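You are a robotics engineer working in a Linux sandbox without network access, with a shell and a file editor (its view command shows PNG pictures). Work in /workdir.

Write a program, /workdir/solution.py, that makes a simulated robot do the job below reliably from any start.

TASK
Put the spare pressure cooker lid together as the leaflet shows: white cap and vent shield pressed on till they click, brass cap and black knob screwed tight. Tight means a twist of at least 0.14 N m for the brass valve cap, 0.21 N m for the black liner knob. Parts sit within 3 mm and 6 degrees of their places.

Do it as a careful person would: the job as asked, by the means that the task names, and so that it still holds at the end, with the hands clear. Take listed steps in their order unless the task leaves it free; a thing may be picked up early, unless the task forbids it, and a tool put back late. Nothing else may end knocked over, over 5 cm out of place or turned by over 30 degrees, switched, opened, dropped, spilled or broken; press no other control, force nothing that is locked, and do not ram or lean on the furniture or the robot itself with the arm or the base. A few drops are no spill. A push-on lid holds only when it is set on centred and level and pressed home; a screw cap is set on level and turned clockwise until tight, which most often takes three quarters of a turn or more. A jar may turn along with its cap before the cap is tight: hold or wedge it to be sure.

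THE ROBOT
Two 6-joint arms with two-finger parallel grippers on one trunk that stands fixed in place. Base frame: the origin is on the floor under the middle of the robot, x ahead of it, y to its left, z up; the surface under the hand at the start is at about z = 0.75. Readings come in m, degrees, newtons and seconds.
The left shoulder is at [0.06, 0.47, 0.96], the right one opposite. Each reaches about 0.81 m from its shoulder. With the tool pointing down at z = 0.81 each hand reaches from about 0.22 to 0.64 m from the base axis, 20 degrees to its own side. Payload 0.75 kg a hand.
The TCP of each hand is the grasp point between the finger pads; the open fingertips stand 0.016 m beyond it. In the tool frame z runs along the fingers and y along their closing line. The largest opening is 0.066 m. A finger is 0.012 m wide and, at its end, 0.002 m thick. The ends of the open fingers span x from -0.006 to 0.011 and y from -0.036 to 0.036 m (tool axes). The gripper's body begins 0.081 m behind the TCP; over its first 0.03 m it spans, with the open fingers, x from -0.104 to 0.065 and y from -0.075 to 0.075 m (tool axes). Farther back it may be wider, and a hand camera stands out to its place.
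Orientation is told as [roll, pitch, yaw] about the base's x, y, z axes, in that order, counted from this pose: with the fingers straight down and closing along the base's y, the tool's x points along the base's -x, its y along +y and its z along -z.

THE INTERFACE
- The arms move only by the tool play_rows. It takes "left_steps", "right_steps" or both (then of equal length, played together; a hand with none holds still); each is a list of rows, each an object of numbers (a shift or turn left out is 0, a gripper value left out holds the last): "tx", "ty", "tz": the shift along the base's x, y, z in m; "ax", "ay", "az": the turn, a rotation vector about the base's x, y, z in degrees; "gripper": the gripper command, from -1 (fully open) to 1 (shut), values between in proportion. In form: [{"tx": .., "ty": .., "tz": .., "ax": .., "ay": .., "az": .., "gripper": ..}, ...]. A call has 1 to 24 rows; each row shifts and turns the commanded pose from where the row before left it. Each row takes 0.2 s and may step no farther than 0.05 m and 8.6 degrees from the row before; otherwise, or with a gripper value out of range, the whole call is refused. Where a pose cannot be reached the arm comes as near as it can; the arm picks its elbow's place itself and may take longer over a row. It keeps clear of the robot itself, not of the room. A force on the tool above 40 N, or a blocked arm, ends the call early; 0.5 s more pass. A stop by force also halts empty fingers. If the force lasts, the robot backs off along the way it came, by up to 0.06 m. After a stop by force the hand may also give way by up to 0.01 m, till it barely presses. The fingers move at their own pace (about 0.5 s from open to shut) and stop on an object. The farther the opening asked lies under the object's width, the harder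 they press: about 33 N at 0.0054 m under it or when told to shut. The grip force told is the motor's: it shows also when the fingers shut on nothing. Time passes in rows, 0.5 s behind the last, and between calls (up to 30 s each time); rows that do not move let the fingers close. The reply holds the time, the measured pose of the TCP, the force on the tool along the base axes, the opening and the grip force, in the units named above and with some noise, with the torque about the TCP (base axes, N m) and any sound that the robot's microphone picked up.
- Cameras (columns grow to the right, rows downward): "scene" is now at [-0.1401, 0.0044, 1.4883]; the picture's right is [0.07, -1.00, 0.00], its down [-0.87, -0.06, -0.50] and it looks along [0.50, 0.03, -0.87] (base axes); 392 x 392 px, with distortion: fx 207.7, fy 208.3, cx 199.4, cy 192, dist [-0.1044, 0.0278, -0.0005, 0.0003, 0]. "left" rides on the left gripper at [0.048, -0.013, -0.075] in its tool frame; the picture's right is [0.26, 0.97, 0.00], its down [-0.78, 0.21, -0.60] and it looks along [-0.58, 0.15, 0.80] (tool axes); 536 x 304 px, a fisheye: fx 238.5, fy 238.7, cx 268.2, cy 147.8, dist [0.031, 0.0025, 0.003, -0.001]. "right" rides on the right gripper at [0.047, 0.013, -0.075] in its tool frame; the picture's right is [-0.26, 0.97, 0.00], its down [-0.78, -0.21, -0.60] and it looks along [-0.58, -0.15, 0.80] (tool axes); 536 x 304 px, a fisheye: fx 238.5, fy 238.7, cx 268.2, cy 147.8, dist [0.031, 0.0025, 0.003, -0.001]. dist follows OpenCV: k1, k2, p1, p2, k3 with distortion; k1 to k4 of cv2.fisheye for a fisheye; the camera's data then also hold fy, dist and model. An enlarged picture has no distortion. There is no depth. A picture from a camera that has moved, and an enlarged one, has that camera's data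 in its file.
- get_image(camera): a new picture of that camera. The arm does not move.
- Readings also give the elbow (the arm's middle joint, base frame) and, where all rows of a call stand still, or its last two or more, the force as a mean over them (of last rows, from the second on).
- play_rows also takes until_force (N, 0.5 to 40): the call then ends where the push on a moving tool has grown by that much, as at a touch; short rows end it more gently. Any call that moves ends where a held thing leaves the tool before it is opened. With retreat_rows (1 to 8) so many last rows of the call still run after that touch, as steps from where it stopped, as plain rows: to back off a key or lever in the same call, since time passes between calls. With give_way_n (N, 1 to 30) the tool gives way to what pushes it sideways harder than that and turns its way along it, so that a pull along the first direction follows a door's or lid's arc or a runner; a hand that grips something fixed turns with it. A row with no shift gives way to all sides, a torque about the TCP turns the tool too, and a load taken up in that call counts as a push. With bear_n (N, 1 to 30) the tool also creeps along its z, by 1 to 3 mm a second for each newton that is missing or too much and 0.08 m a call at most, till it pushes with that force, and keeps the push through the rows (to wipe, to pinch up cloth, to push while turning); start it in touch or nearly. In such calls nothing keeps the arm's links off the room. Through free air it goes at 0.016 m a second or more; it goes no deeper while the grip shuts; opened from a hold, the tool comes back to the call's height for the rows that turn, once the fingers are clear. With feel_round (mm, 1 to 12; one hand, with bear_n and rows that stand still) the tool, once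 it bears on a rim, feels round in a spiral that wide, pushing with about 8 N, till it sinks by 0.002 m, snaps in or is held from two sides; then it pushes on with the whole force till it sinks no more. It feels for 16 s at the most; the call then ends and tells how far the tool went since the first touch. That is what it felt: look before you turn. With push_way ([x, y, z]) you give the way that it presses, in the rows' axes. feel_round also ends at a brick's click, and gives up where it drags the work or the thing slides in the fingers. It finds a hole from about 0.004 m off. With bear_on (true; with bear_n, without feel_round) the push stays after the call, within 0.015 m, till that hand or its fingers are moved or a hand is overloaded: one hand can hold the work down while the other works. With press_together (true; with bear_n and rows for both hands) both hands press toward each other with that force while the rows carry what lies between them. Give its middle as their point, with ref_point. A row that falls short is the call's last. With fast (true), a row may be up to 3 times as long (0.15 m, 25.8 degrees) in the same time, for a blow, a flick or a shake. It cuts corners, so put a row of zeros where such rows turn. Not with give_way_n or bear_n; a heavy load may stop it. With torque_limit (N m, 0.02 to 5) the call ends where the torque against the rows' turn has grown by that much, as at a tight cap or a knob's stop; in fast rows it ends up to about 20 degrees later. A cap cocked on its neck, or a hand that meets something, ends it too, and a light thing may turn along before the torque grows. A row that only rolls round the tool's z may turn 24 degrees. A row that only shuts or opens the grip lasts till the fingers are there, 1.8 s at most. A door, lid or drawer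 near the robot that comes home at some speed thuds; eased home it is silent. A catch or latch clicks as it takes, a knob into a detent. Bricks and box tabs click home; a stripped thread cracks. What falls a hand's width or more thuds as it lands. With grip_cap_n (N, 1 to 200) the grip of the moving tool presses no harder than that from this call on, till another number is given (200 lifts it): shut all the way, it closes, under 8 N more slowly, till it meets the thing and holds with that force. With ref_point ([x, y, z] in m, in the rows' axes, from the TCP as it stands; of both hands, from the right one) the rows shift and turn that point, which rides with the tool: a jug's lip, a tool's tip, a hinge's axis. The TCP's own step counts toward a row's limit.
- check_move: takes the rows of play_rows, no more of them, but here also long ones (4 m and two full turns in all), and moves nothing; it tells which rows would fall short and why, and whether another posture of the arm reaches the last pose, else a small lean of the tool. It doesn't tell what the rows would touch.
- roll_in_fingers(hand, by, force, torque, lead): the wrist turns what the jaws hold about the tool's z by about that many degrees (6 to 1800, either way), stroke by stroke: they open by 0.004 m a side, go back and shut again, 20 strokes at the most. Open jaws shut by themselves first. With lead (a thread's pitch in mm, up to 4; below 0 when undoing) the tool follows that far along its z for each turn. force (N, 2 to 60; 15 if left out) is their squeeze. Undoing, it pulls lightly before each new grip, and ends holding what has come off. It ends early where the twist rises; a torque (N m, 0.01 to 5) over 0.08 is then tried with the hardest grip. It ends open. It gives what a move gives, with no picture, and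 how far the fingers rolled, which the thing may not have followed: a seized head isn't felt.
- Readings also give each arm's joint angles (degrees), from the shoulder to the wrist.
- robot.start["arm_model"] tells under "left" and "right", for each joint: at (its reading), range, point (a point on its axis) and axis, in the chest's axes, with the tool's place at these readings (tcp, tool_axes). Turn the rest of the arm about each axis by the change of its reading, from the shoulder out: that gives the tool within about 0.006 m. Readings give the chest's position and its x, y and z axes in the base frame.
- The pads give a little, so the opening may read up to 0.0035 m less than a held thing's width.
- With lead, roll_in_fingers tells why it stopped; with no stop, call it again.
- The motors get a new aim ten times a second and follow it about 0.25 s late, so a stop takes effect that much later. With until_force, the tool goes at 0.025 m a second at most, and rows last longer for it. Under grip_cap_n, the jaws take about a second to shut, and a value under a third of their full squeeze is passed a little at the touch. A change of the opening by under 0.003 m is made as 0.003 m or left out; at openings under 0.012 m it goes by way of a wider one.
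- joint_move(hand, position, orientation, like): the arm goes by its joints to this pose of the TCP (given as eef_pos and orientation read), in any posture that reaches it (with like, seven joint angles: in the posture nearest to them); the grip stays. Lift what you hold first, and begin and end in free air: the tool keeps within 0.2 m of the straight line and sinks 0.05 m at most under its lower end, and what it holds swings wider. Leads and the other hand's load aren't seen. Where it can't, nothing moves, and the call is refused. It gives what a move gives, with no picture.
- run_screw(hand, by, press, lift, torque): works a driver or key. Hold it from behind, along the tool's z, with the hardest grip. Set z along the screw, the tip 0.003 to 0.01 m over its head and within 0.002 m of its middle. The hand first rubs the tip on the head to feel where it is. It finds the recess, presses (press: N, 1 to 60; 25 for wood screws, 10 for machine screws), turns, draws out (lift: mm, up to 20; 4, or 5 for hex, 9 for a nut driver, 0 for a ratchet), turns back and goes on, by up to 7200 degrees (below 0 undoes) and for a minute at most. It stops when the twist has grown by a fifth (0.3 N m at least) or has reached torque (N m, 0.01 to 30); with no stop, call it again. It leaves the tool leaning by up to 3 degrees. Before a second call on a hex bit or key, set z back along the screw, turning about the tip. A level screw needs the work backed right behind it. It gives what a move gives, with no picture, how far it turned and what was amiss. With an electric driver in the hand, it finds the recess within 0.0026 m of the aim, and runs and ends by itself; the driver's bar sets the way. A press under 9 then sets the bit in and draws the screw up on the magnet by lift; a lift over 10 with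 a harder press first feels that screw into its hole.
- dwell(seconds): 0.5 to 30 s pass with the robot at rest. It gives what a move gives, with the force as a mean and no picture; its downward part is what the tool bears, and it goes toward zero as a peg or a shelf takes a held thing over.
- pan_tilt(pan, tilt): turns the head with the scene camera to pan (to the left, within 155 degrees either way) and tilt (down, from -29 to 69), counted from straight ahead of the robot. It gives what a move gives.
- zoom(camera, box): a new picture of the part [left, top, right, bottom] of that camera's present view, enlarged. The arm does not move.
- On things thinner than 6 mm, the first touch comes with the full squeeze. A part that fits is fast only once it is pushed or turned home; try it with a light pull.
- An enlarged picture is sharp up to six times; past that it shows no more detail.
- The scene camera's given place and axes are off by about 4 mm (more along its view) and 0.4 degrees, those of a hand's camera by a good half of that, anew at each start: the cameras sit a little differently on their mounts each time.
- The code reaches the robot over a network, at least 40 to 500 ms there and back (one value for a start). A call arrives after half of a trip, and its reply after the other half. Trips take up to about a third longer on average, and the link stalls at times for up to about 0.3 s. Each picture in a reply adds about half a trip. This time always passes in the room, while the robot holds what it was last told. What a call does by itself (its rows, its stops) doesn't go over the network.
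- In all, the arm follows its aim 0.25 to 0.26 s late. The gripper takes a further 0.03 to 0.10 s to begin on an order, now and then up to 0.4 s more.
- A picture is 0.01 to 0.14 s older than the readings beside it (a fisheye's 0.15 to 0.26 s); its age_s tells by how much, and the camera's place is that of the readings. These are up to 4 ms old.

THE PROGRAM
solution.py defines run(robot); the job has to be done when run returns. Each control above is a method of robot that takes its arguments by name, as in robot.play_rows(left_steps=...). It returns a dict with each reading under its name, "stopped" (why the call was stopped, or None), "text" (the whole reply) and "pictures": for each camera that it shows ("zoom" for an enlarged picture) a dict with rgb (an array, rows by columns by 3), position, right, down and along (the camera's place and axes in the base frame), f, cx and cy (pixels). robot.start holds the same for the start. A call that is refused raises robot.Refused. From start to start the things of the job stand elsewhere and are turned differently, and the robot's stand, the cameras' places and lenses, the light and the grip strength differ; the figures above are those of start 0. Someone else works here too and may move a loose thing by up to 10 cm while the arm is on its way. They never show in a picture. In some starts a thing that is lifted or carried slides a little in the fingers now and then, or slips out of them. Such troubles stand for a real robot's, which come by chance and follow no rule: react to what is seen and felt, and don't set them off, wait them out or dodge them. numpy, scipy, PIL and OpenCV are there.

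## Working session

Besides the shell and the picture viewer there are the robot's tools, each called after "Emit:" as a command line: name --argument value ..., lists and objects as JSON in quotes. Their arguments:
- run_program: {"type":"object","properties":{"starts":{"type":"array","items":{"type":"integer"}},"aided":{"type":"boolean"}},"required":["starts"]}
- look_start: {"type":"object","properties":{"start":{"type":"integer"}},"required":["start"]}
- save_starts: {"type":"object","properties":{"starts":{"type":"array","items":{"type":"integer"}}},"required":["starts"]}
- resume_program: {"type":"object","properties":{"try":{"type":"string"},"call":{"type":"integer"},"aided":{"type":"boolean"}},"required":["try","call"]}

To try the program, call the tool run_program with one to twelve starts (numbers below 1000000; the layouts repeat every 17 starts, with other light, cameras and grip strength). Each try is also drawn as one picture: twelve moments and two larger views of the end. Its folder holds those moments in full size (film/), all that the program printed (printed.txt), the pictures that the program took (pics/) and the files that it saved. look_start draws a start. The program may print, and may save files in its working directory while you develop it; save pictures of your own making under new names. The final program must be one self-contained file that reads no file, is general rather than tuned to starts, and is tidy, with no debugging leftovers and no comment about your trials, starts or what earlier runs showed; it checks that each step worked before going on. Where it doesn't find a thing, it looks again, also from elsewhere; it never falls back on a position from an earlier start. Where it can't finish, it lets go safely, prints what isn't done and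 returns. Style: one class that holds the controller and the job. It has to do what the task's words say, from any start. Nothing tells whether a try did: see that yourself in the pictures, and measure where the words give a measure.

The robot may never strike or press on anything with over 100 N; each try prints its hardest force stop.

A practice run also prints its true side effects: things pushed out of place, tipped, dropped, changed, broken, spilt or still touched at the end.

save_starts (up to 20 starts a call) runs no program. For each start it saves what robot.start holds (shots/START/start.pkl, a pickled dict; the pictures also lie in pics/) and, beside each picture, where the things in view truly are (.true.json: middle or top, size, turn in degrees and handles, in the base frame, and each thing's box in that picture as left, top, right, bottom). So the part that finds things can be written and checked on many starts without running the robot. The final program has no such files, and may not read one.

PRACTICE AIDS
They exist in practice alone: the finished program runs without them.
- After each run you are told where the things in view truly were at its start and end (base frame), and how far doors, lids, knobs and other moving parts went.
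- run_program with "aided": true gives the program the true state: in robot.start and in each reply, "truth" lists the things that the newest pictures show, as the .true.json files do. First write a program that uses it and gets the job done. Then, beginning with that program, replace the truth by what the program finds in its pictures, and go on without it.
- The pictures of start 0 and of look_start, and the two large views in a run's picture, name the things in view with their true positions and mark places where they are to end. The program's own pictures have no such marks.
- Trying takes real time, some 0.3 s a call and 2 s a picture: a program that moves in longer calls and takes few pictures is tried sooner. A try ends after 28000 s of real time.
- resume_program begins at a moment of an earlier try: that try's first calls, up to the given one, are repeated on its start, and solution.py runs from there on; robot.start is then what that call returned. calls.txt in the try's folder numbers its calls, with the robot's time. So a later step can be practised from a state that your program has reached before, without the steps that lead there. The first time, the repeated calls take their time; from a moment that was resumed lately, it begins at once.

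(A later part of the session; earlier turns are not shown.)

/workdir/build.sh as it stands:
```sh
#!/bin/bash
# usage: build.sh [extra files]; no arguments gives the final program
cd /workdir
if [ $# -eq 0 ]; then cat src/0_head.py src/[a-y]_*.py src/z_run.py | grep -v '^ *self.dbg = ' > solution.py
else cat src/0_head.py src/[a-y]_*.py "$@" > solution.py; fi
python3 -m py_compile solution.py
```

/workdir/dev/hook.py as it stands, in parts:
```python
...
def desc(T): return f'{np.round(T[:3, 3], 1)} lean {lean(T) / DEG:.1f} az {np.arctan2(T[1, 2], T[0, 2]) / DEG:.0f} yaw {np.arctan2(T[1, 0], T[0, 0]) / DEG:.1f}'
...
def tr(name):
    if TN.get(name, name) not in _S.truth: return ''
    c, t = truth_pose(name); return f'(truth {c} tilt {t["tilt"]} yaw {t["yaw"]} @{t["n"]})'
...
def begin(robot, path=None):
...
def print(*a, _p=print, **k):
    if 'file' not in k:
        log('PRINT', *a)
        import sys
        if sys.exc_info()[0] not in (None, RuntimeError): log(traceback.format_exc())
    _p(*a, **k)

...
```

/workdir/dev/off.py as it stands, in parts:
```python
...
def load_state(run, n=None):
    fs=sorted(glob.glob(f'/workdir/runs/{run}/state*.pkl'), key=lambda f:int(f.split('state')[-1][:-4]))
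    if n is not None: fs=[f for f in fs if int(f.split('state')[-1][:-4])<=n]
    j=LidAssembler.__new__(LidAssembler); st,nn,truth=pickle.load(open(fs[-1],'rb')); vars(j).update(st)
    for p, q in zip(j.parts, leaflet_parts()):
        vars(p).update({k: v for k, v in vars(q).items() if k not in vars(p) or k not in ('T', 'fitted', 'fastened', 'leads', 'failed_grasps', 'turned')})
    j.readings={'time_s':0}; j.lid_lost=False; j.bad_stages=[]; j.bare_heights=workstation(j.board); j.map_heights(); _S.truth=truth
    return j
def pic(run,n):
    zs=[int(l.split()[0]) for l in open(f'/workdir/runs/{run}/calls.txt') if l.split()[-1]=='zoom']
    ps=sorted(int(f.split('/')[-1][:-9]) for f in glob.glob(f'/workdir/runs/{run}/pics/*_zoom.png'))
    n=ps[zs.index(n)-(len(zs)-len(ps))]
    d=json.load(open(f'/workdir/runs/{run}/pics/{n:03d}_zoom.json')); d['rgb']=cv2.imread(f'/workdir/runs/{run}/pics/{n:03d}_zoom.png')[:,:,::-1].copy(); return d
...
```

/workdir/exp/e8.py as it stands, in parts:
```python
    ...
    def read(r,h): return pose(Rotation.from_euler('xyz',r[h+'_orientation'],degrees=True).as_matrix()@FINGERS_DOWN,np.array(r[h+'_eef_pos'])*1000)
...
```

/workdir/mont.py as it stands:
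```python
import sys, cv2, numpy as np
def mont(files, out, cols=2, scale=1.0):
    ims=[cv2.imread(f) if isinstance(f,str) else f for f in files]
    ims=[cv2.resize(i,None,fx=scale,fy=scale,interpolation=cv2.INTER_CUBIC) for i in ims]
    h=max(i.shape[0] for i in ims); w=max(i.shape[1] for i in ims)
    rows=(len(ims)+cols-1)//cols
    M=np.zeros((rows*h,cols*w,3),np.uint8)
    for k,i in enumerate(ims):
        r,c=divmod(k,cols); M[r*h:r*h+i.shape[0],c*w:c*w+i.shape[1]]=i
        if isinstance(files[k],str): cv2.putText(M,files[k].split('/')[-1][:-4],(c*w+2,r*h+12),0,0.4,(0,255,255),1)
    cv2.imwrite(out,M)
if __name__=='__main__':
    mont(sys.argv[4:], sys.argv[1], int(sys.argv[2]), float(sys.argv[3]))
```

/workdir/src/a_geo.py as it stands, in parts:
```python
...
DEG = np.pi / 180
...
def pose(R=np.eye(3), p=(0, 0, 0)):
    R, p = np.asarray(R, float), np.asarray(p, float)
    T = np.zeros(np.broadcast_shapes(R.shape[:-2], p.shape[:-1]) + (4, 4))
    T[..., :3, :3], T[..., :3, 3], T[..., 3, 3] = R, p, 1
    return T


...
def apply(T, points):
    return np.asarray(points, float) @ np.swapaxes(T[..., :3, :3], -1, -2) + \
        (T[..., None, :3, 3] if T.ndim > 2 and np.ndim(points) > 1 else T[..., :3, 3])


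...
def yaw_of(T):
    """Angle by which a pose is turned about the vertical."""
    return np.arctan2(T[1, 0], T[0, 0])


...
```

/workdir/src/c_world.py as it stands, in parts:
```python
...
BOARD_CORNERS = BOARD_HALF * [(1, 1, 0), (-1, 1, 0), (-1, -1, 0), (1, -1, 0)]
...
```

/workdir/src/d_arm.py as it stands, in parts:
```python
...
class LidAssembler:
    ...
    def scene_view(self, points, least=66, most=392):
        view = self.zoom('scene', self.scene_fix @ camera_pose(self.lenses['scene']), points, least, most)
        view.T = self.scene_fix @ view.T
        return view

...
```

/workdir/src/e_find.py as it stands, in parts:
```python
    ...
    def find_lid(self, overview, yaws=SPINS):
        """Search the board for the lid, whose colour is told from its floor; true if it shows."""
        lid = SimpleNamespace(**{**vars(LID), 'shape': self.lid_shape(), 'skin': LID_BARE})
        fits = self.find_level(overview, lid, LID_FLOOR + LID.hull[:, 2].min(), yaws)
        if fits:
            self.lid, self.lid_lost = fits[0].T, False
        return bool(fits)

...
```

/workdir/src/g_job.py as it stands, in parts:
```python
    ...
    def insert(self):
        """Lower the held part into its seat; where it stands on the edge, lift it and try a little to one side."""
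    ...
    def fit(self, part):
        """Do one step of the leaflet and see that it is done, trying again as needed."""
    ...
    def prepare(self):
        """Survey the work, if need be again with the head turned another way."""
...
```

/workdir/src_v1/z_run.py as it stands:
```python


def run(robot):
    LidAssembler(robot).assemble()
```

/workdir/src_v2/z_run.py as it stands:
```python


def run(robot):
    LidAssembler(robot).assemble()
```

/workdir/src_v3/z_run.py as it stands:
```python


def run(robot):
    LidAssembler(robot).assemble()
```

```bash
cd /workdir && ./build.sh dev/hook.py && cat > tmp/t_findlid.py <<'E'
import os; os.chdir('/workdir/tmp')
exec(open('/workdir/dev/off.py').read())
for run,st,end in (('062_start2022',614,625),('062_start2021',861,872),('062_start2021',1219,1230),('062_start2013',None,690),('062_start2011',None,1057)):
    j=load_state(run,st or end); j.lid_home_yaw=yaw_of(pose(j.lid_home_axes)); _S.job=j
    calls=[l.split() for l in open(f'/workdir/runs/{run}/calls.txt')]
    zs=[]
    for c in reversed([c for c in calls if c[0].isdigit() and int(c[0])<=end]):
        if c[-1]!='zoom': break
        zs.insert(0,int(c[0]))
    it=iter(zs)
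    j.call=lambda control,**k: {'pictures':{'zoom':pic(run,next(it,zs[-1]))}}
    ov=j.scene_view(apply(j.board, BOARD_CORNERS * 1.2))
    r=j.find_lid(ov, j.lid_home_yaw + np.linspace(-45, 45, 13) * DEG)
    print(run,zs,r,desc(j.lid),tr('spare cooker lid'))
E
python3 tmp/t_findlid.py
```

```text
062_start2022 [620, 621, 622, 623, 624, 625] True [551.7 -73.5 796.3] lean 0.2 az 10 yaw -11.0 (truth [541. -76. 797.] tilt 0 yaw -101.0 @614)
062_start2021 [867, 868, 869, 870, 871, 872] True [543.5  27.8 796.1] lean 0.1 az 98 yaw 6.4 (truth [538.  33. 797.] tilt 0 yaw -84.0 @861)
062_start2021 [1225, 1226, 1227, 1228, 1229, 1230] True [536.5  43.9 796.1] lean 0.1 az 99 yaw 11.3 (truth [532.  50. 797.] tilt 0 yaw -76.0 @1219)
062_start2013 [685, 686, 687, 688, 689, 690] True [ 541.9 -173.3  796.1] lean 0.1 az -1 yaw -7.4 (truth [ 538. -176.  797.] tilt 0 yaw -97.0 @680)
062_start2011 [1052, 1053, 1054, 1055, 1056, 1057] True [524.2 -92.8 796.1] lean 0.0 az -171 yaw 2.7 (truth [526. -91. 797.] tilt 0 yaw -88.0 @1046)
```

```bash
cd /workdir && ./build.sh && python3 tmp/lint.py && cp solution.py final_v4.py && rm -rf src_v4 && cp -r src src_v4 && md5sum solution.py && grep -n "dbg\|truth\|open(" solution.py
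```

```text
unused method __init__
unused run
attrs never read []
2075 lines; longest [120, 120, 120, 120, 120] over 120: 0
['        """Let each hand look at the lid from several postures, to learn how its readings differ from the truth."""']
33edc0e6f3bb6c69815aebc1541a05bf  solution.py
1101:        """Let each hand look at the lid from several postures, to learn how its readings differ from the truth."""
```

Emit:
run_program --starts '[3000,3001,3002,3003,3004,3005,3006,3007,3008,3009,3010,3011]'

```text
start 3000: the program ran to its end; ended at 1752 s after 789 calls; force stops 0; side effects: none; picture: runs/063_start3000/film.png
truly, at the start (base frame, m): red float middle [0.337, 0.018, 0.762], turned -12.0 degrees; safety valve plunger middle [0.359, -0.123, 0.763], turned 50.0 degrees; blue sealing ring middle [0.598, 0.185, 0.772], turned 165.0 degrees; aluminum liner plate middle [0.61, -0.441, 0.771], turned 142.0 degrees; white float cap middle [0.396, -0.119, 0.769], turned -134.0 degrees; brass valve cap middle [0.371, -0.3, 0.763], turned 86.0 degrees; vent shield middle [0.43, -0.23, 0.774], turned -128.0 degrees; black liner knob middle [0.367, -0.411, 0.76], turned 7.0 degrees; spare cooker lid middle [0.538, -0.07, 0.797], turned -90.0 degrees; green prep board middle [0.563, -0.07, 0.762], turned -90.0 degrees
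truly, at the end (base frame, m): red float middle [0.554, -0.131, 0.811], turned 2.0 degrees; safety valve plunger middle [0.472, -0.085, 0.811], turned 120.0 degrees; blue sealing ring middle [0.522, -0.085, 0.808], turned 120.0 degrees; aluminum liner plate middle [0.523, -0.084, 0.815], turned -89.0 degrees; white float cap middle [0.554, -0.131, 0.823], turned -83.0 degrees; brass valve cap middle [0.472, -0.085, 0.816], turned -12.0 degrees; vent shield middle [0.555, -0.041, 0.811], turned -54.0 degrees; black liner knob middle [0.524, -0.085, 0.834], turned -91.0 degrees; tray divider middle [0.373, 0.691, 0.788], turned -90.0 degrees; tray divider middle [0.338, 0.691, 0.788], turned -90.0 degrees; linen tray middle [0.583, 0.691, 0.775], turned -90.0 degrees
The lid is put together.

start 3001: the program ran to its end; ended at 1873 s after 865 calls; force stops 0; side effects: none; picture: runs/063_start3001/film.png
truly, at the start (base frame, m): red float middle [0.355, 0.22, 0.762], turned -163.0 degrees; safety valve plunger middle [0.368, -0.183, 0.755], turned 87.0 degrees; blue sealing ring middle [0.558, 0.363, 0.772], turned -117.0 degrees; aluminum liner plate middle [0.608, -0.304, 0.771], turned 101.0 degrees; white float cap middle [0.401, 0.08, 0.769], turned 110.0 degrees; brass valve cap middle [0.356, 0.026, 0.764], turned 92.0 degrees; vent shield middle [0.357, -0.264, 0.762], turned -61.0 degrees; black liner knob middle [0.457, -0.167, 0.772], turned 141.0 degrees; spare cooker lid middle [0.538, 0.03, 0.797], turned -90.0 degrees; green prep board middle [0.563, 0.03, 0.762], turned -90.0 degrees
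truly, at the end (base frame, m): red float middle [0.541, -0.01, 0.811], turned 93.0 degrees; safety valve plunger middle [0.466, 0.048, 0.811], turned -97.0 degrees; blue sealing ring middle [0.518, 0.04, 0.808], turned -81.0 degrees; aluminum liner plate middle [0.518, 0.039, 0.815], turned -98.0 degrees; white float cap middle [0.541, -0.01, 0.823], turned 55.0 degrees; brass valve cap middle [0.466, 0.048, 0.816], turned -94.0 degrees; vent shield middle [0.556, 0.079, 0.811], turned 42.0 degrees; black liner knob middle [0.517, 0.04, 0.834], turned 64.0 degrees; tray divider middle [0.373, 0.791, 0.788], turned -90.0 degrees; tray divider middle [0.338, 0.791, 0.788], turned -90.0 degrees
The lid is put together.

start 3002: the program ran to its end; ended at 1819 s after 956 calls; force stops 0; side effects: none; picture: runs/063_start3002/film.png
truly, at the start (base frame, m): red float middle [0.373, -0.02, 0.756], turned 93.0 degrees; safety valve plunger middle [0.381, 0.039, 0.763], turned 77.0 degrees; blue sealing ring middle [0.569, 0.405, 0.772], turned -81.0 degrees; aluminum liner plate middle [0.642, -0.252, 0.771], turned -1.0 degrees; white float cap middle [0.415, 0.183, 0.769], turned 122.0 degrees; brass valve cap middle [0.36, 0.096, 0.763], turned -84.0 degrees; vent shield middle [0.342, -0.106, 0.762], turned 168.0 degrees; black liner knob middle [0.349, -0.295, 0.76], turned 152.0 degrees; spare cooker lid middle [0.538, 0.03, 0.797], turned -90.0 degrees; green prep board middle [0.563, 0.03, 0.762], turned -90.0 degrees
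truly, at the end (base frame, m): red float middle [0.535, -0.016, 0.811], turned -141.0 degrees; safety valve plunger middle [0.466, 0.047, 0.811], turned 27.0 degrees; blue sealing ring middle [0.517, 0.036, 0.808], turned -167.0 degrees; aluminum liner plate middle [0.517, 0.035, 0.815], turned -102.0 degrees; white float cap middle [0.535, -0.016, 0.823], turned 42.0 degrees; brass valve cap middle [0.466, 0.047, 0.816], turned 106.0 degrees; vent shield middle [0.558, 0.071, 0.811], turned -168.0 degrees; black liner knob middle [0.517, 0.035, 0.834], turned -127.0 degrees; tray divider middle [0.373, 0.791, 0.788], turned -90.0 degrees; tray divider middle [0.338, 0.791, 0.788], turned -90.0 degrees
red float: the red float does not go into its seat
The lid is put together.

start 3003: the program ran to its end; ended at 2078 s after 1071 calls; force stops 0; side effects: none; picture: runs/063_start3003/film.png
truly, at the start (base frame, m): red float middle [0.435, 0.394, 0.774], turned 43.0 degrees; safety valve plunger middle [0.343, 0.138, 0.763], turned -131.0 degrees; blue sealing ring middle [0.605, 0.458, 0.772], turned -78.0 degrees; aluminum liner plate middle [0.611, -0.216, 0.771], turned -146.0 degrees; white float cap middle [0.347, 0.066, 0.757], turned 144.0 degrees; brass valve cap middle [0.429, -0.116, 0.776], turned -54.0 degrees; vent shield middle [0.334, -0.193, 0.762], turned 156.0 degrees; black liner knob middle [0.38, -0.264, 0.767], turned -164.0 degrees; spare cooker lid middle [0.538, 0.08, 0.797], turned -90.0 degrees; green prep board middle [0.563, 0.08, 0.762], turned -90.0 degrees
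truly, at the end (base frame, m): red float middle [0.563, 0.055, 0.811], turned -56.0 degrees; safety valve plunger middle [0.475, 0.087, 0.811], turned -41.0 degrees; blue sealing ring middle [0.527, 0.095, 0.808], turned -146.0 degrees; aluminum liner plate middle [0.526, 0.095, 0.815], turned -80.0 degrees; white float cap middle [0.563, 0.055, 0.823], turned 123.0 degrees; brass valve cap middle [0.475, 0.087, 0.816], turned 21.0 degrees; vent shield middle [0.551, 0.144, 0.811], turned -134.0 degrees; black liner knob middle [0.526, 0.096, 0.834], turned -148.0 degrees; tray divider middle [0.373, 0.841, 0.788], turned -90.0 degrees; tray divider middle [0.338, 0.841, 0.788], turned -90.0 degrees
plunger: the plunger does not go into its seat
plunger: the plunger does not go into its seat
The lid is put together.

start 3004: the program ran to its end; ended at 1504 s after 820 calls; force stops 0; side effects: none; picture: runs/063_start3004/film.png
truly, at the start (base frame, m): red float middle [0.438, 0.228, 0.774], turned -118.0 degrees; safety valve plunger middle [0.36, -0.093, 0.763], turned 53.0 degrees; blue sealing ring middle [0.581, 0.304, 0.772], turned -100.0 degrees; aluminum liner plate middle [0.569, -0.25, 0.771], turned -74.0 degrees; white float cap middle [0.36, 0.043, 0.757], turned -81.0 degrees; brass valve cap middle [0.35, -0.024, 0.764], turned 167.0 degrees; vent shield middle [0.352, -0.184, 0.762], turned 116.0 degrees; black liner knob middle [0.383, -0.367, 0.768], turned -44.0 degrees; spare cooker lid middle [0.538, -0.02, 0.797], turned -90.0 degrees; green prep board middle [0.563, -0.02, 0.762], turned -90.0 degrees
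truly, at the end (base frame, m): red float middle [0.555, -0.065, 0.811], turned 154.0 degrees; safety valve plunger middle [0.468, -0.03, 0.811], turned 118.0 degrees; blue sealing ring middle [0.52, -0.024, 0.808], turned -159.0 degrees; aluminum liner plate middle [0.52, -0.024, 0.815], turned -81.0 degrees; white float cap middle [0.555, -0.065, 0.823], turned -55.0 degrees; brass valve cap middle [0.468, -0.03, 0.816], turned 50.0 degrees; vent shield middle [0.545, 0.024, 0.811], turned -172.0 degrees; black liner knob middle [0.519, -0.024, 0.834], turned 153.0 degrees; tray divider middle [0.373, 0.74, 0.788], turned -90.0 degrees; tray divider middle [0.338, 0.74, 0.788], turned -90.0 degrees; linen tray middle [0.583, 0.741, 0.775], turned -90.0 degrees
The lid is put together.

start 3005: the program ran to its end; ended at 1785 s after 895 calls; force stops 0; side effects: none; picture: runs/063_start3005/film.png
truly, at the start (base frame, m): red float middle [0.402, 0.014, 0.774], turned -37.0 degrees; safety valve plunger middle [0.355, -0.053, 0.763], turned 103.0 degrees; blue sealing ring middle [0.618, 0.403, 0.772], turned 67.0 degrees; aluminum liner plate middle [0.592, -0.196, 0.771], turned -12.0 degrees; white float cap middle [0.363, 0.289, 0.757], turned 166.0 degrees; brass valve cap middle [0.411, -0.209, 0.776], turned 144.0 degrees; vent shield middle [0.435, -0.284, 0.774], turned -22.0 degrees; black liner knob middle [0.355, -0.104, 0.76], turned 43.0 degrees; spare cooker lid middle [0.538, 0.03, 0.797], turned -90.0 degrees; green prep board middle [0.563, 0.03, 0.762], turned -90.0 degrees
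truly, at the end (base frame, m): red float middle [0.558, 0.002, 0.811], turned -8.0 degrees; safety valve plunger middle [0.474, 0.042, 0.811], turned 118.0 degrees; blue sealing ring middle [0.525, 0.045, 0.808], turned 3.0 degrees; aluminum liner plate middle [0.525, 0.045, 0.815], turned -86.0 degrees; white float cap middle [0.558, 0.002, 0.823], turned -166.0 degrees; brass valve cap middle [0.474, 0.042, 0.816], turned 87.0 degrees; vent shield middle [0.555, 0.091, 0.811], turned 60.0 degrees; black liner knob middle [0.525, 0.045, 0.834], turned 49.0 degrees; tray divider middle [0.373, 0.791, 0.788], turned -90.0 degrees; tray divider middle [0.338, 0.791, 0.788], turned -90.0 degrees
The lid is put together.

start 3006: the program ran to its end; ended at 1779 s after 779 calls; force stops 0; side effects: none; picture: runs/063_start3006/film.png
truly, at the start (base frame, m): safety valve plunger middle [0.369, -0.183, 0.763], turned 125.0 degrees; blue sealing ring middle [0.542, 0.258, 0.772], turned -107.0 degrees; aluminum liner plate middle [0.538, -0.342, 0.771], turned 171.0 degrees; white float cap middle [0.359, -0.14, 0.757], turned 75.0 degrees; brass valve cap middle [0.455, -0.528, 0.763], turned 9.0 degrees; vent shield middle [0.341, -0.236, 0.762], turned 59.0 degrees; black liner knob middle [0.36, -0.401, 0.76], turned -87.0 degrees; spare cooker lid middle [0.538, -0.07, 0.797], turned -90.0 degrees; green prep board middle [0.563, -0.07, 0.762], turned -90.0 degrees
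truly, at the end (base frame, m): red float middle [0.554, -0.119, 0.811], turned 127.0 degrees; safety valve plunger middle [0.469, -0.081, 0.811], turned -146.0 degrees; blue sealing ring middle [0.52, -0.077, 0.808], turned -168.0 degrees; aluminum liner plate middle [0.52, -0.076, 0.815], turned -84.0 degrees; white float cap middle [0.554, -0.119, 0.823], turned -110.0 degrees; brass valve cap middle [0.468, -0.081, 0.816], turned 173.0 degrees; vent shield middle [0.548, -0.029, 0.811], turned -44.0 degrees; black liner knob middle [0.52, -0.076, 0.834], turned 175.0 degrees; tray divider middle [0.373, 0.691, 0.788], turned -90.0 degrees; tray divider middle [0.338, 0.691, 0.788], turned -90.0 degrees; linen tray middle [0.583, 0.691, 0.775], turned -90.0 degrees
The lid is put together.

start 3007: the program ran to its end; ended at 2083 s after 949 calls; force stops 0; side effects: none; picture: runs/063_start3007/film.png
truly, at the start (base frame, m): red float middle [0.374, -0.076, 0.762], turned 112.0 degrees; safety valve plunger middle [0.352, 0.006, 0.763], turned -178.0 degrees; blue sealing ring middle [0.608, 0.349, 0.772], turned -175.0 degrees; aluminum liner plate middle [0.576, -0.344, 0.771], turned 36.0 degrees; white float cap middle [0.453, 0.289, 0.769], turned 69.0 degrees; brass valve cap middle [0.36, -0.264, 0.763], turned -84.0 degrees; vent shield middle [0.427, -0.191, 0.774], turned -31.0 degrees; black liner knob middle [0.354, -0.187, 0.76], turned 62.0 degrees; spare cooker lid middle [0.538, 0.03, 0.797], turned -90.0 degrees; green prep board middle [0.563, 0.03, 0.762], turned -90.0 degrees
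truly, at the end (base frame, m): red float middle [0.547, -0.008, 0.811], turned 161.0 degrees; safety valve plunger middle [0.47, 0.046, 0.811], turned 141.0 degrees; blue sealing ring middle [0.522, 0.04, 0.808], turned 134.0 degrees; aluminum liner plate middle [0.522, 0.04, 0.815], turned -96.0 degrees; white float cap middle [0.547, -0.008, 0.823], turned -28.0 degrees; brass valve cap middle [0.47, 0.047, 0.816], turned 7.0 degrees; vent shield middle [0.558, 0.081, 0.811], turned 32.0 degrees; black liner knob middle [0.522, 0.041, 0.834], turned 130.0 degrees; tray divider middle [0.373, 0.791, 0.788], turned -90.0 degrees; tray divider middle [0.338, 0.791, 0.788], turned -90.0 degrees
brass cap: the right arm was stopped: stopped in row 6 (right hand): the held thing left the tool; the commanded pose is now the measured one
liner plate: the right arm was stopped: stopped in row 15 (right hand): the held thing left the tool; the commanded pose is now the measured one
The lid is put together.

start 3008: the program ran to its end; ended at 1439 s after 782 calls; force stops 0; side effects: none; picture: runs/063_start3008/film.png
truly, at the start (base frame, m): red float middle [0.36, -0.053, 0.762], turned 103.0 degrees; safety valve plunger middle [0.386, -0.269, 0.763], turned 148.0 degrees; blue sealing ring middle [0.599, 0.295, 0.772], turned 93.0 degrees; aluminum liner plate middle [0.683, -0.389, 0.771], turned -173.0 degrees; white float cap middle [0.381, -0.017, 0.757], turned 171.0 degrees; brass valve cap middle [0.455, -0.372, 0.776], turned 113.0 degrees; vent shield middle [0.366, -0.317, 0.763], turned 86.0 degrees; black liner knob middle [0.435, -0.501, 0.767], turned 106.0 degrees; spare cooker lid middle [0.538, -0.07, 0.797], turned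 -90.0 degrees; green prep board middle [0.563, -0.07, 0.762], turned -90.0 degrees
truly, at the end (base frame, m): red float middle [0.559, -0.115, 0.811], turned 142.0 degrees; safety valve plunger middle [0.476, -0.072, 0.811], turned -102.0 degrees; blue sealing ring middle [0.528, -0.071, 0.808], turned 34.0 degrees; aluminum liner plate middle [0.528, -0.07, 0.815], turned -87.0 degrees; white float cap middle [0.559, -0.115, 0.823], turned -163.0 degrees; brass valve cap middle [0.475, -0.072, 0.816], turned 62.0 degrees; vent shield middle [0.558, -0.025, 0.811], turned -114.0 degrees; black liner knob middle [0.527, -0.07, 0.834], turned -148.0 degrees; tray divider middle [0.373, 0.691, 0.788], turned -90.0 degrees; tray divider middle [0.338, 0.691, 0.788], turned -90.0 degrees; linen tray middle [0.583, 0.691, 0.775], turned -90.0 degrees
The lid is put together.

start 3009: the program ran to its end; ended at 1828 s after 870 calls; force stops 0; side effects: none; picture: runs/063_start3009/film.png
truly, at the start (base frame, m): red float middle [0.37, 0.121, 0.762], turned -53.0 degrees; safety valve plunger middle [0.347, -0.219, 0.763], turned -154.0 degrees; blue sealing ring middle [0.603, 0.408, 0.772], turned 79.0 degrees; aluminum liner plate middle [0.648, -0.308, 0.771], turned -8.0 degrees; white float cap middle [0.395, 0.038, 0.769], turned 148.0 degrees; brass valve cap middle [0.456, -0.164, 0.776], turned 66.0 degrees; vent shield middle [0.347, -0.237, 0.762], turned 35.0 degrees; black liner knob middle [0.366, -0.382, 0.76], turned -46.0 degrees; spare cooker lid middle [0.538, 0.03, 0.797], turned -90.0 degrees; green prep board middle [0.563, 0.03, 0.762], turned -90.0 degrees
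truly, at the end (base frame, m): red float middle [0.548, -0.005, 0.811], turned -66.0 degrees; safety valve plunger middle [0.47, 0.047, 0.811], turned -60.0 degrees; blue sealing ring middle [0.521, 0.044, 0.808], turned 7.0 degrees; aluminum liner plate middle [0.522, 0.043, 0.815], turned -93.0 degrees; white float cap middle [0.548, -0.005, 0.823], turned 166.0 degrees; brass valve cap middle [0.47, 0.046, 0.816], turned 10.0 degrees; vent shield middle [0.556, 0.085, 0.811], turned 5.0 degrees; black liner knob middle [0.521, 0.043, 0.834], turned -109.0 degrees; tray divider middle [0.373, 0.791, 0.788], turned -90.0 degrees; tray divider middle [0.338, 0.791, 0.788], turned -90.0 degrees
The lid is put together.

start 3010: the program ran to its end; ended at 1440 s after 787 calls; force stops 0; side effects: none; picture: runs/063_start3010/film.png
truly, at the start (base frame, m): red float middle [0.377, -0.099, 0.762], turned 85.0 degrees; safety valve plunger middle [0.381, -0.285, 0.763], turned -165.0 degrees; blue sealing ring middle [0.544, 0.285, 0.772], turned -171.0 degrees; aluminum liner plate middle [0.607, -0.395, 0.771], turned 14.0 degrees; white float cap middle [0.351, -0.028, 0.76], turned 63.0 degrees; brass valve cap middle [0.341, 0.013, 0.764], turned 46.0 degrees; vent shield middle [0.349, -0.231, 0.762], turned 52.0 degrees; black liner knob middle [0.414, -0.365, 0.772], turned -112.0 degrees; spare cooker lid middle [0.538, -0.07, 0.797], turned -90.0 degrees; green prep board middle [0.563, -0.07, 0.762], turned -90.0 degrees
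truly, at the end (base frame, m): red float middle [0.555, -0.116, 0.811], turned 146.0 degrees; safety valve plunger middle [0.469, -0.081, 0.811], turned -48.0 degrees; blue sealing ring middle [0.519, -0.075, 0.808], turned 130.0 degrees; aluminum liner plate middle [0.52, -0.074, 0.815], turned -82.0 degrees; white float cap middle [0.555, -0.116, 0.823], turned 139.0 degrees; brass valve cap middle [0.468, -0.081, 0.816], turned 67.0 degrees; vent shield middle [0.546, -0.027, 0.811], turned -22.0 degrees; black liner knob middle [0.52, -0.074, 0.834], turned -15.0 degrees; tray divider middle [0.373, 0.691, 0.788], turned -90.0 degrees; tray divider middle [0.338, 0.691, 0.788], turned -90.0 degrees; linen tray middle [0.583, 0.691, 0.775], turned -90.0 degrees
The lid is put together.

start 3011: the program ran to its end; ended at 1819 s after 854 calls; force stops 0; side effects: none; picture: runs/063_start3011/film.png
truly, at the start (base frame, m): red float middle [0.341, 0.161, 0.762], turned 95.0 degrees; safety valve plunger middle [0.423, -0.325, 0.775], turned 126.0 degrees; blue sealing ring middle [0.661, 0.367, 0.772], turned 90.0 degrees; aluminum liner plate middle [0.585, -0.216, 0.771], turned -82.0 degrees; white float cap middle [0.355, 0.26, 0.757], turned -56.0 degrees; brass valve cap middle [0.36, -0.128, 0.763], turned 89.0 degrees; vent shield middle [0.379, -0.364, 0.762], turned 127.0 degrees; black liner knob middle [0.444, -0.44, 0.76], turned 176.0 degrees; spare cooker lid middle [0.538, 0.03, 0.797], turned -90.0 degrees; green prep board middle [0.563, 0.03, 0.762], turned -90.0 degrees
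truly, at the end (base frame, m): red float middle [0.547, -0.004, 0.811], turned 13.0 degrees; safety valve plunger middle [0.467, 0.045, 0.811], turned 76.0 degrees; blue sealing ring middle [0.52, 0.043, 0.808], turned 44.0 degrees; aluminum liner plate middle [0.519, 0.043, 0.815], turned -92.0 degrees; white float cap middle [0.547, -0.004, 0.823], turned 54.0 degrees; brass valve cap middle [0.467, 0.045, 0.816], turned -67.0 degrees; vent shield middle [0.553, 0.085, 0.811], turned -132.0 degrees; black liner knob middle [0.519, 0.043, 0.834], turned -57.0 degrees; tray divider middle [0.373, 0.791, 0.788], turned -90.0 degrees; tray divider middle [0.338, 0.791, 0.788], turned -90.0 degrees
The lid is put together.
```

```bash
cd /workdir && cat tmp/seatpics.py; ls runs/063_start3003/film | head -20; python3 mont.py tmp/m.jpg 4 0.62 $(for s in 00 01 02 03 04 05 06 07 08 09 10 11; do ls runs/063_start30$s/film/* | tail -1; done); cat runs/063_start3003/printed.txt; head -5 runs/063_start3003/calls.txt
```

```text
import sys,cv2,numpy as np
sys.path.append('/workdir/tmp'); from zs import zooms
rows=[]
for run,sel in eval(sys.argv[1]):
    Z=zooms(run); T={int(l.split()[0]):float(l.split()[1]) for l in open(f'/workdir/runs/{run}/calls.txt') if l.split()[0].isdigit()}
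    Z=[(n,p) for n,p in Z if sel[0]<=n<=sel[1]]; Z=Z[::max(1,len(Z)//8)][:8] if len(sel)<3 else Z[-8:]
    ims=[]
    for n,p in Z:
        im=cv2.resize(cv2.imread(p),(190,190),interpolation=cv2.INTER_AREA); cv2.putText(im,f'{run[9:]} #{n} {T[n]:.0f}s',(2,12),0,.45,(0,255,255),1); ims.append(im)
    ims+=[np.zeros((190,190,3),np.uint8)]*(8-len(ims)); rows.append(np.hstack(ims))
cv2.imwrite('/workdir/tmp/m.jpg',np.vstack(rows))
00_0s.png
01_56s.png
02_110s.png
03_187s.png
04_308s.png
05_469s.png
06_753s.png
07_929s.png
08_1150s.png
09_1420s.png
10_1750s.png
11_2078s.png
plunger: the plunger does not go into its seat
plunger: the plunger does not go into its seat
The lid is put together.
1 0.9 s joint_move
2 6.4 s play_rows
3 7.8 s play_rows
4 8.7 s joint_move
5 14.3 s play_rows
```

View /workdir/tmp/m.jpg

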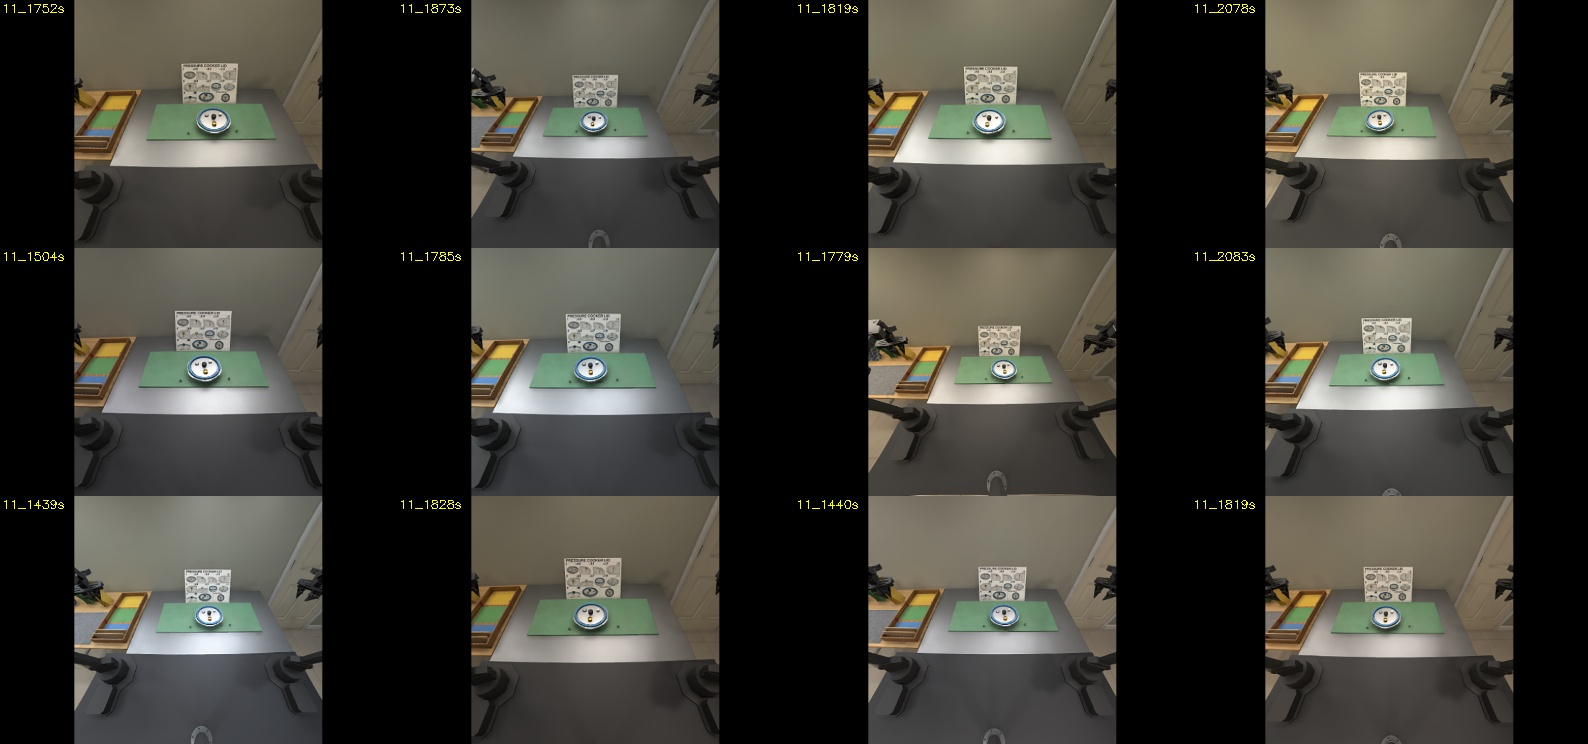

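```bash
cd /workdir && python3 tmp/seatpics.py "[('063_start3003',(200,250)),('063_start3003',(250,300)),('063_start3003',(300,360)),('063_start3003',(360,420)),('063_start3003',(420,480)),('063_start3003',(480,560)),('063_start3002',(100,170)),('063_start3002',(170,230)),('063_start3002',(230,290))]"
```

```text
(no output)
```

View /workdir/tmp/m.jpg

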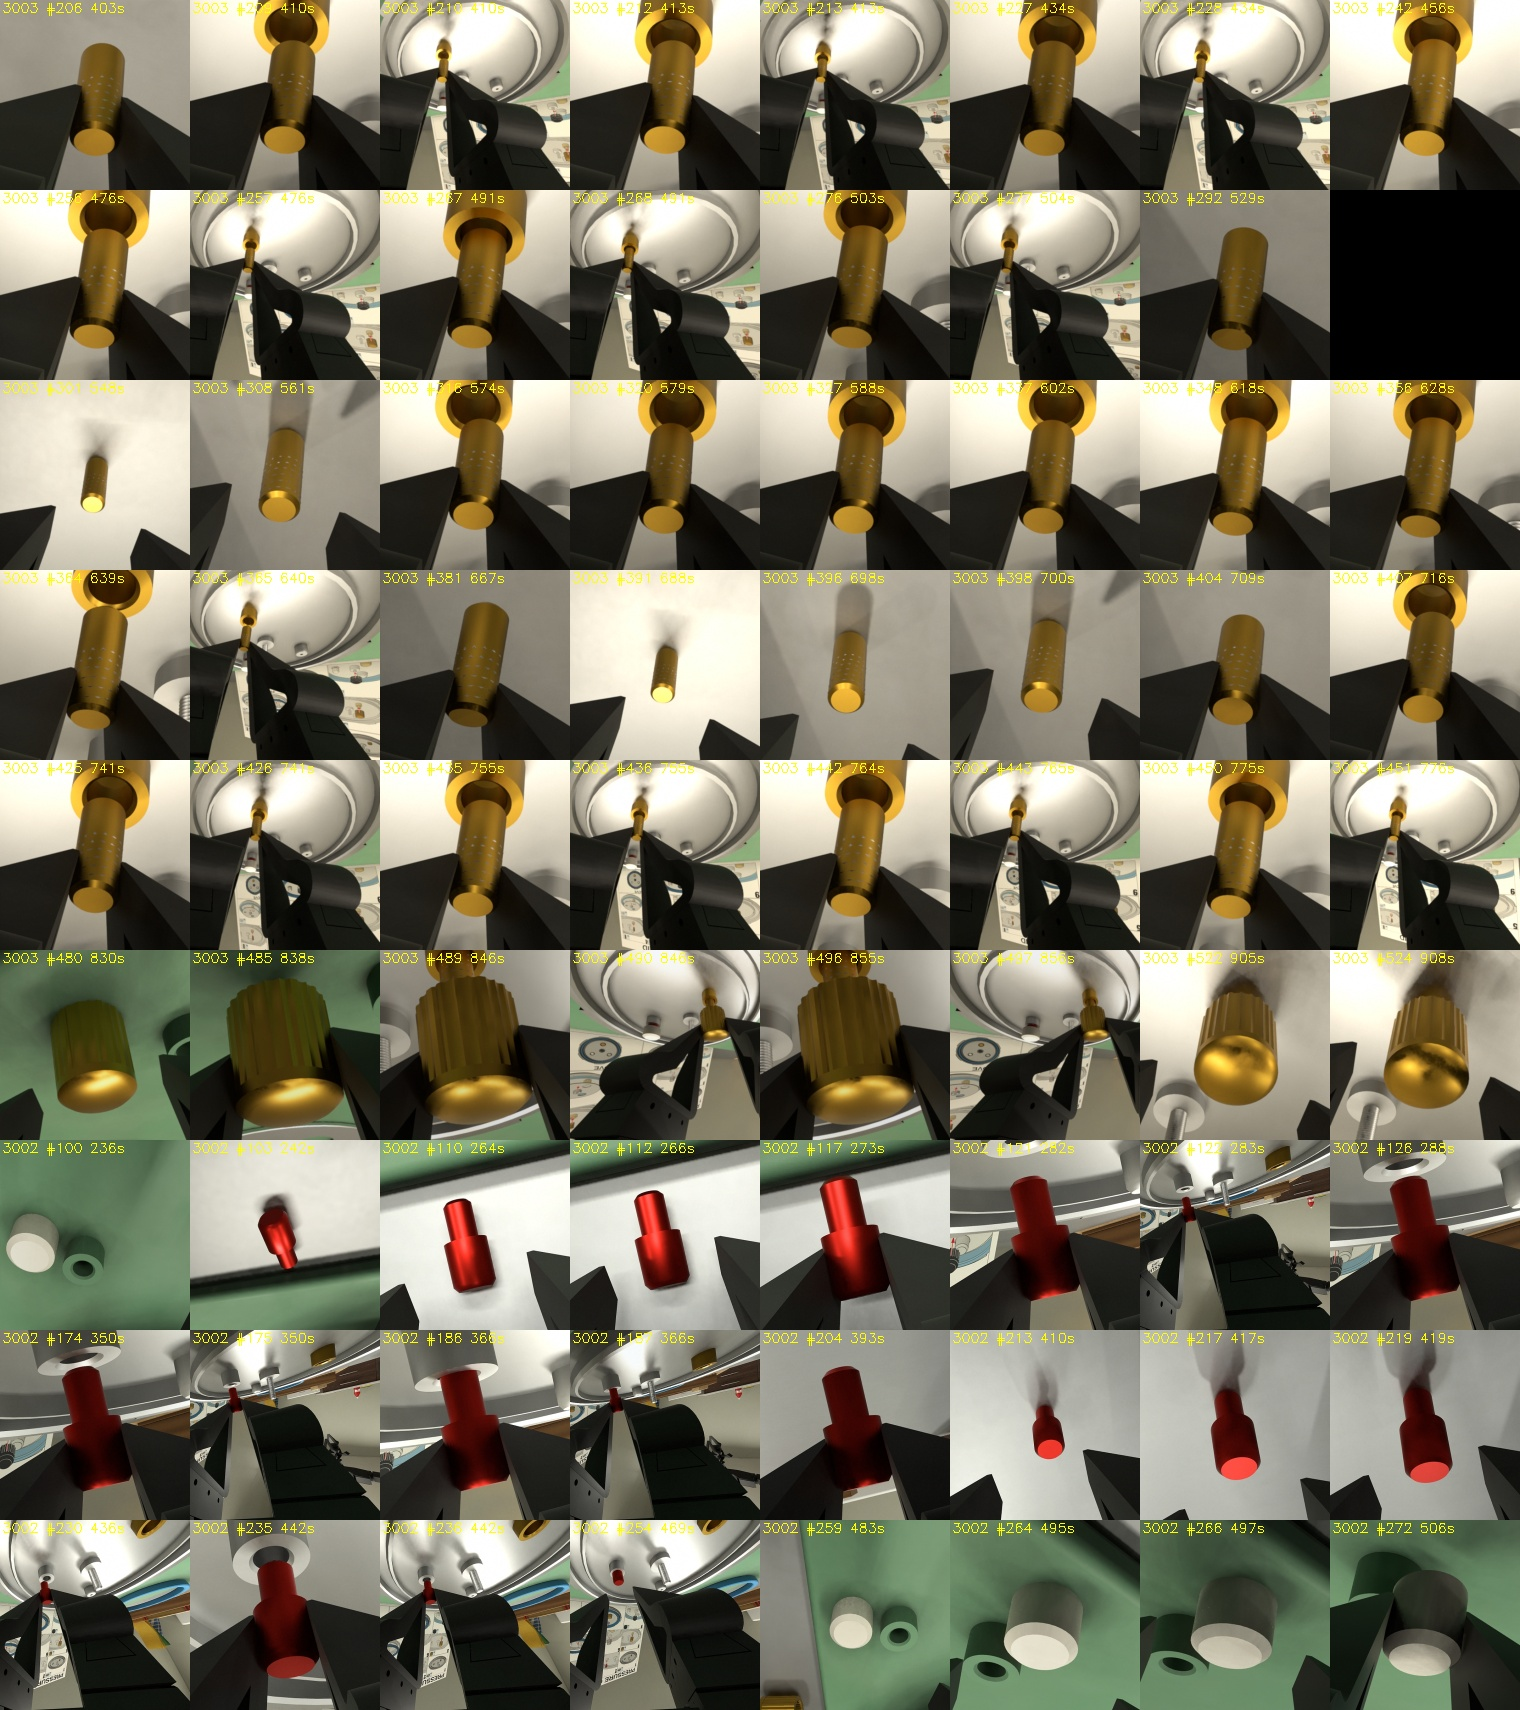

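```bash
cd /workdir && cat > exp/three.py <<'E'
def run(robot):
    j = begin(robot)
    j.prepare()
    for part in j.parts[:3]: j.fit(part)
E
./build.sh dev/hook.py exp/three.py; sed -n 78,142p src/c_world.py
```

```text
def new_part(name, colour, profile, place, entry, grip, width, holes=(), clear=0.0, rest=0.0,
             fixing=None, pitch=0.0, torque=0.0):
    """A part goes to a place in the lid's frame and is gripped at a point of its own, where it has a width.

    Over its place, it is clear of everything at the height clear, enters its seat at entry, and is set down at rest.
    """
    shape = [body(profile)] + [body([(r, 0, 0), (r + 0.3, 0, 0), (r + 0.3, 3, 0), (r, 3, RIM)], at) for r, at in holes]
    return new_thing(name, colour, shape, holes, place=np.array(place, float), clear=max(clear, entry), entry=entry,
                     rest=rest, grip=np.array(grip, float), width=width, keyed=bool(holes), large=profile[1][0] > 50,
                     fixing=fixing, pitch=pitch, torque=torque, turned=0.0, fastened=False, fitted=False,
                     leads=[], failed_grasps=[], used_stages=[])


def leaflet_parts():
    """The parts in the order in which the leaflet fits them."""
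    return [
        new_part('red float', 'red',
                 [(0, 0, 0), (4, 0, WALL | BROW), (4, 10.2, 0), (6.2, 10.2, WALL | BROW), (6.2, 22.4, BROW),
                  (5.1, 24, RIM), (0, 24, 0)],
                 place=FLOAT_SEAT + 3.3 * UP, entry=10.7, grip=(0, 0, 18.5), width=12.4),
        new_part('white cap', 'grey',
                 [(7.6, 0, RIM), (10.25, 0, RIM | WALL), (10.25, 13, RIM), (8, 15, RIM), (0, 15, 0), (0, 11, 0),
                  (6.5, 11, 0), (6.5, 1, RIM)],
                 place=FLOAT_SEAT + 19.5 * UP, entry=8, grip=(0, 0, 7.8), width=20.5, rest=1.5, fixing='press'),
        new_part('plunger', 'brass',
                 [(0, 0, 0), (3.6, 0, RIM), (5, 1.7, WALL | BROW), (5, 25, RIM), (4.05, 26, RIM), (0, 26, 0)],
                 place=VALVE_SEAT + 2 * UP, entry=12, grip=(0, 0, 21.5), width=10),
        new_part('brass cap', 'brass',
                 [(10, 0, RIM), (13.5, 0, RIM | WALL), (13.5, 27, RIM), (7, 28.5, BROW), (0, 29, 0), (0, 24, 0),
                  (9.4, 24, 0), (9.4, 1, 0)],
                 place=VALVE_SEAT + 6 * UP, entry=8, grip=(0, 0, 17), width=27, clear=22, rest=4.5,
                 fixing='screw', pitch=1.5, torque=0.14),
        new_part('vent shield', 'grey',
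                 [(10, 0, RIM), (13, 0, RIM | WALL), (13, 22, RIM), (10, 25, RIM), (0, 25, 0), (0, 16, 0), (9, 16, 0),
                  (9, 1, RIM)],
                 place=VENT_PIPE + 2.5 * UP, entry=13.5, grip=(0, 0, 14), width=26, rest=1.5, fixing='press'),
        new_part('sealing ring', 'blue',
                 [(93.9, 0, RIM), (104.2, 0, RIM | WALL), (104.2, 17.5, RIM), (102.2, 20, RIM), (95, 20, RIM),
                  (93.9, 16.1, RIM)],
                 place=(0, 0, 2), entry=11, grip=(0, 99, 15), width=10.3, rest=3),
        new_part('liner plate', 'grey',
                 [(4.2, 0, 0), (84.6, 0, 0), (84.6, 3, RIM), (13.1, 3, WALL), (13.1, 18, RIM), (4.2, 18, RIM)],
                 place=(0, 0, 10), entry=27, grip=(0, 0, 11.5), width=26.2,
                 holes=[(14.8, VALVE_SEAT), (11.8, FLOAT_SEAT), (14.3, VENT_PIPE)]),
        new_part('black knob', 'black',
                 [(4.9, 0, RIM), (16, 0, RIM | WALL), (16, 17, RIM), (12, 21, RIM), (0, 21, 0), (0, 15, 0),
                  (4.3, 15, 0), (4.3, 1, 0)],
                 place=(0, 0, 28), entry=9.6, grip=(0, 0, 10.5), width=32, rest=7,
                 fixing='screw', pitch=1.25, torque=0.21)]


def lid_handle(radius):
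    """The lid's stud, or the plate's hub that later sits on it, as a part by which the lid can be drawn along."""
    return new_part('lid', 'grey', [(0, 0, 0), (radius, 0, 0), (radius, 15, 0), (0, 15, 0)],
                    place=(0, 0, 13), entry=0, grip=(0, 0, 12), width=2 * radius)


def board_edges():
    """Points and tangents along the board's top, and along the foot of its near side."""
    share = np.linspace(0.03, 0.97, 50)[:, None]
    lines = list(zip(BOARD_CORNERS, np.roll(BOARD_CORNERS, -1, 0) - BOARD_CORNERS))
    lines.append((lines[1][0] + (TABLE - BOARD_TOP) * UP, lines[1][1]))
    return along_lines(lines, share)
```

Emit:
run_program --starts '[3003,3002]' --aided true

```text
start 3003: the program ran to its end; ended at 569 s after 297 calls; force stops 0; side effects: none; picture: runs/064_start3003/film.png
truly, at the start (base frame, m): red float middle [0.435, 0.394, 0.774], turned 43.0 degrees; safety valve plunger middle [0.343, 0.138, 0.763], turned -131.0 degrees; blue sealing ring middle [0.605, 0.458, 0.772], turned -78.0 degrees; aluminum liner plate middle [0.611, -0.216, 0.771], turned -146.0 degrees; white float cap middle [0.347, 0.066, 0.757], turned 144.0 degrees; brass valve cap middle [0.429, -0.116, 0.776], turned -54.0 degrees; vent shield middle [0.334, -0.193, 0.762], turned 156.0 degrees; black liner knob middle [0.38, -0.264, 0.767], turned -164.0 degrees; spare cooker lid middle [0.538, 0.08, 0.797], turned -90.0 degrees; green prep board middle [0.563, 0.08, 0.762], turned -90.0 degrees
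truly, at the end (base frame, m): red float middle [0.568, 0.034, 0.811], turned 100.0 degrees; safety valve plunger middle [0.487, 0.079, 0.811], turned -53.0 degrees; blue sealing ring middle [0.605, 0.458, 0.772], turned -78.0 degrees; aluminum liner plate middle [0.611, -0.216, 0.771], turned -146.0 degrees; white float cap middle [0.568, 0.034, 0.823], turned 125.0 degrees; brass valve cap middle [0.429, -0.116, 0.776], turned -54.0 degrees; vent shield middle [0.334, -0.193, 0.762], turned 156.0 degrees; black liner knob middle [0.38, -0.264, 0.767], turned -163.0 degrees; spare cooker lid middle [0.538, 0.08, 0.797], turned -90.0 degrees; green prep board middle [0.563, 0.08, 0.762], turned -90.0 degrees; cooker lid leaflet middle [0.838, 0.08, 0.883], turned -90.0 degrees

start 3002: the program ran to its end; ended at 560 s after 314 calls; force stops 0; side effects: none; picture: runs/064_start3002/film.png
truly, at the start (base frame, m): red float middle [0.373, -0.02, 0.756], turned 93.0 degrees; safety valve plunger middle [0.381, 0.039, 0.763], turned 77.0 degrees; blue sealing ring middle [0.569, 0.405, 0.772], turned -81.0 degrees; aluminum liner plate middle [0.642, -0.252, 0.771], turned -1.0 degrees; white float cap middle [0.415, 0.183, 0.769], turned 122.0 degrees; brass valve cap middle [0.36, 0.096, 0.763], turned -84.0 degrees; vent shield middle [0.342, -0.106, 0.762], turned 168.0 degrees; black liner knob middle [0.349, -0.295, 0.76], turned 152.0 degrees; spare cooker lid middle [0.538, 0.03, 0.797], turned -90.0 degrees; green prep board middle [0.563, 0.03, 0.762], turned -90.0 degrees
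truly, at the end (base frame, m): red float middle [0.567, -0.017, 0.811], turned -124.0 degrees; safety valve plunger middle [0.486, 0.03, 0.811], turned 38.0 degrees; blue sealing ring middle [0.569, 0.405, 0.772], turned -81.0 degrees; aluminum liner plate middle [0.642, -0.252, 0.771], turned -1.0 degrees; white float cap middle [0.567, -0.017, 0.823], turned 55.0 degrees; brass valve cap middle [0.36, 0.096, 0.763], turned -84.0 degrees; vent shield middle [0.342, -0.106, 0.762], turned 168.0 degrees; black liner knob middle [0.349, -0.295, 0.76], turned 152.0 degrees; spare cooker lid middle [0.538, 0.03, 0.797], turned -90.0 degrees; green prep board middle [0.563, 0.03, 0.762], turned -90.0 degrees; cooker lid leaflet middle [0.838, 0.03, 0.883], turned -90.0 degrees
red float: the red float does not go into its seat
```

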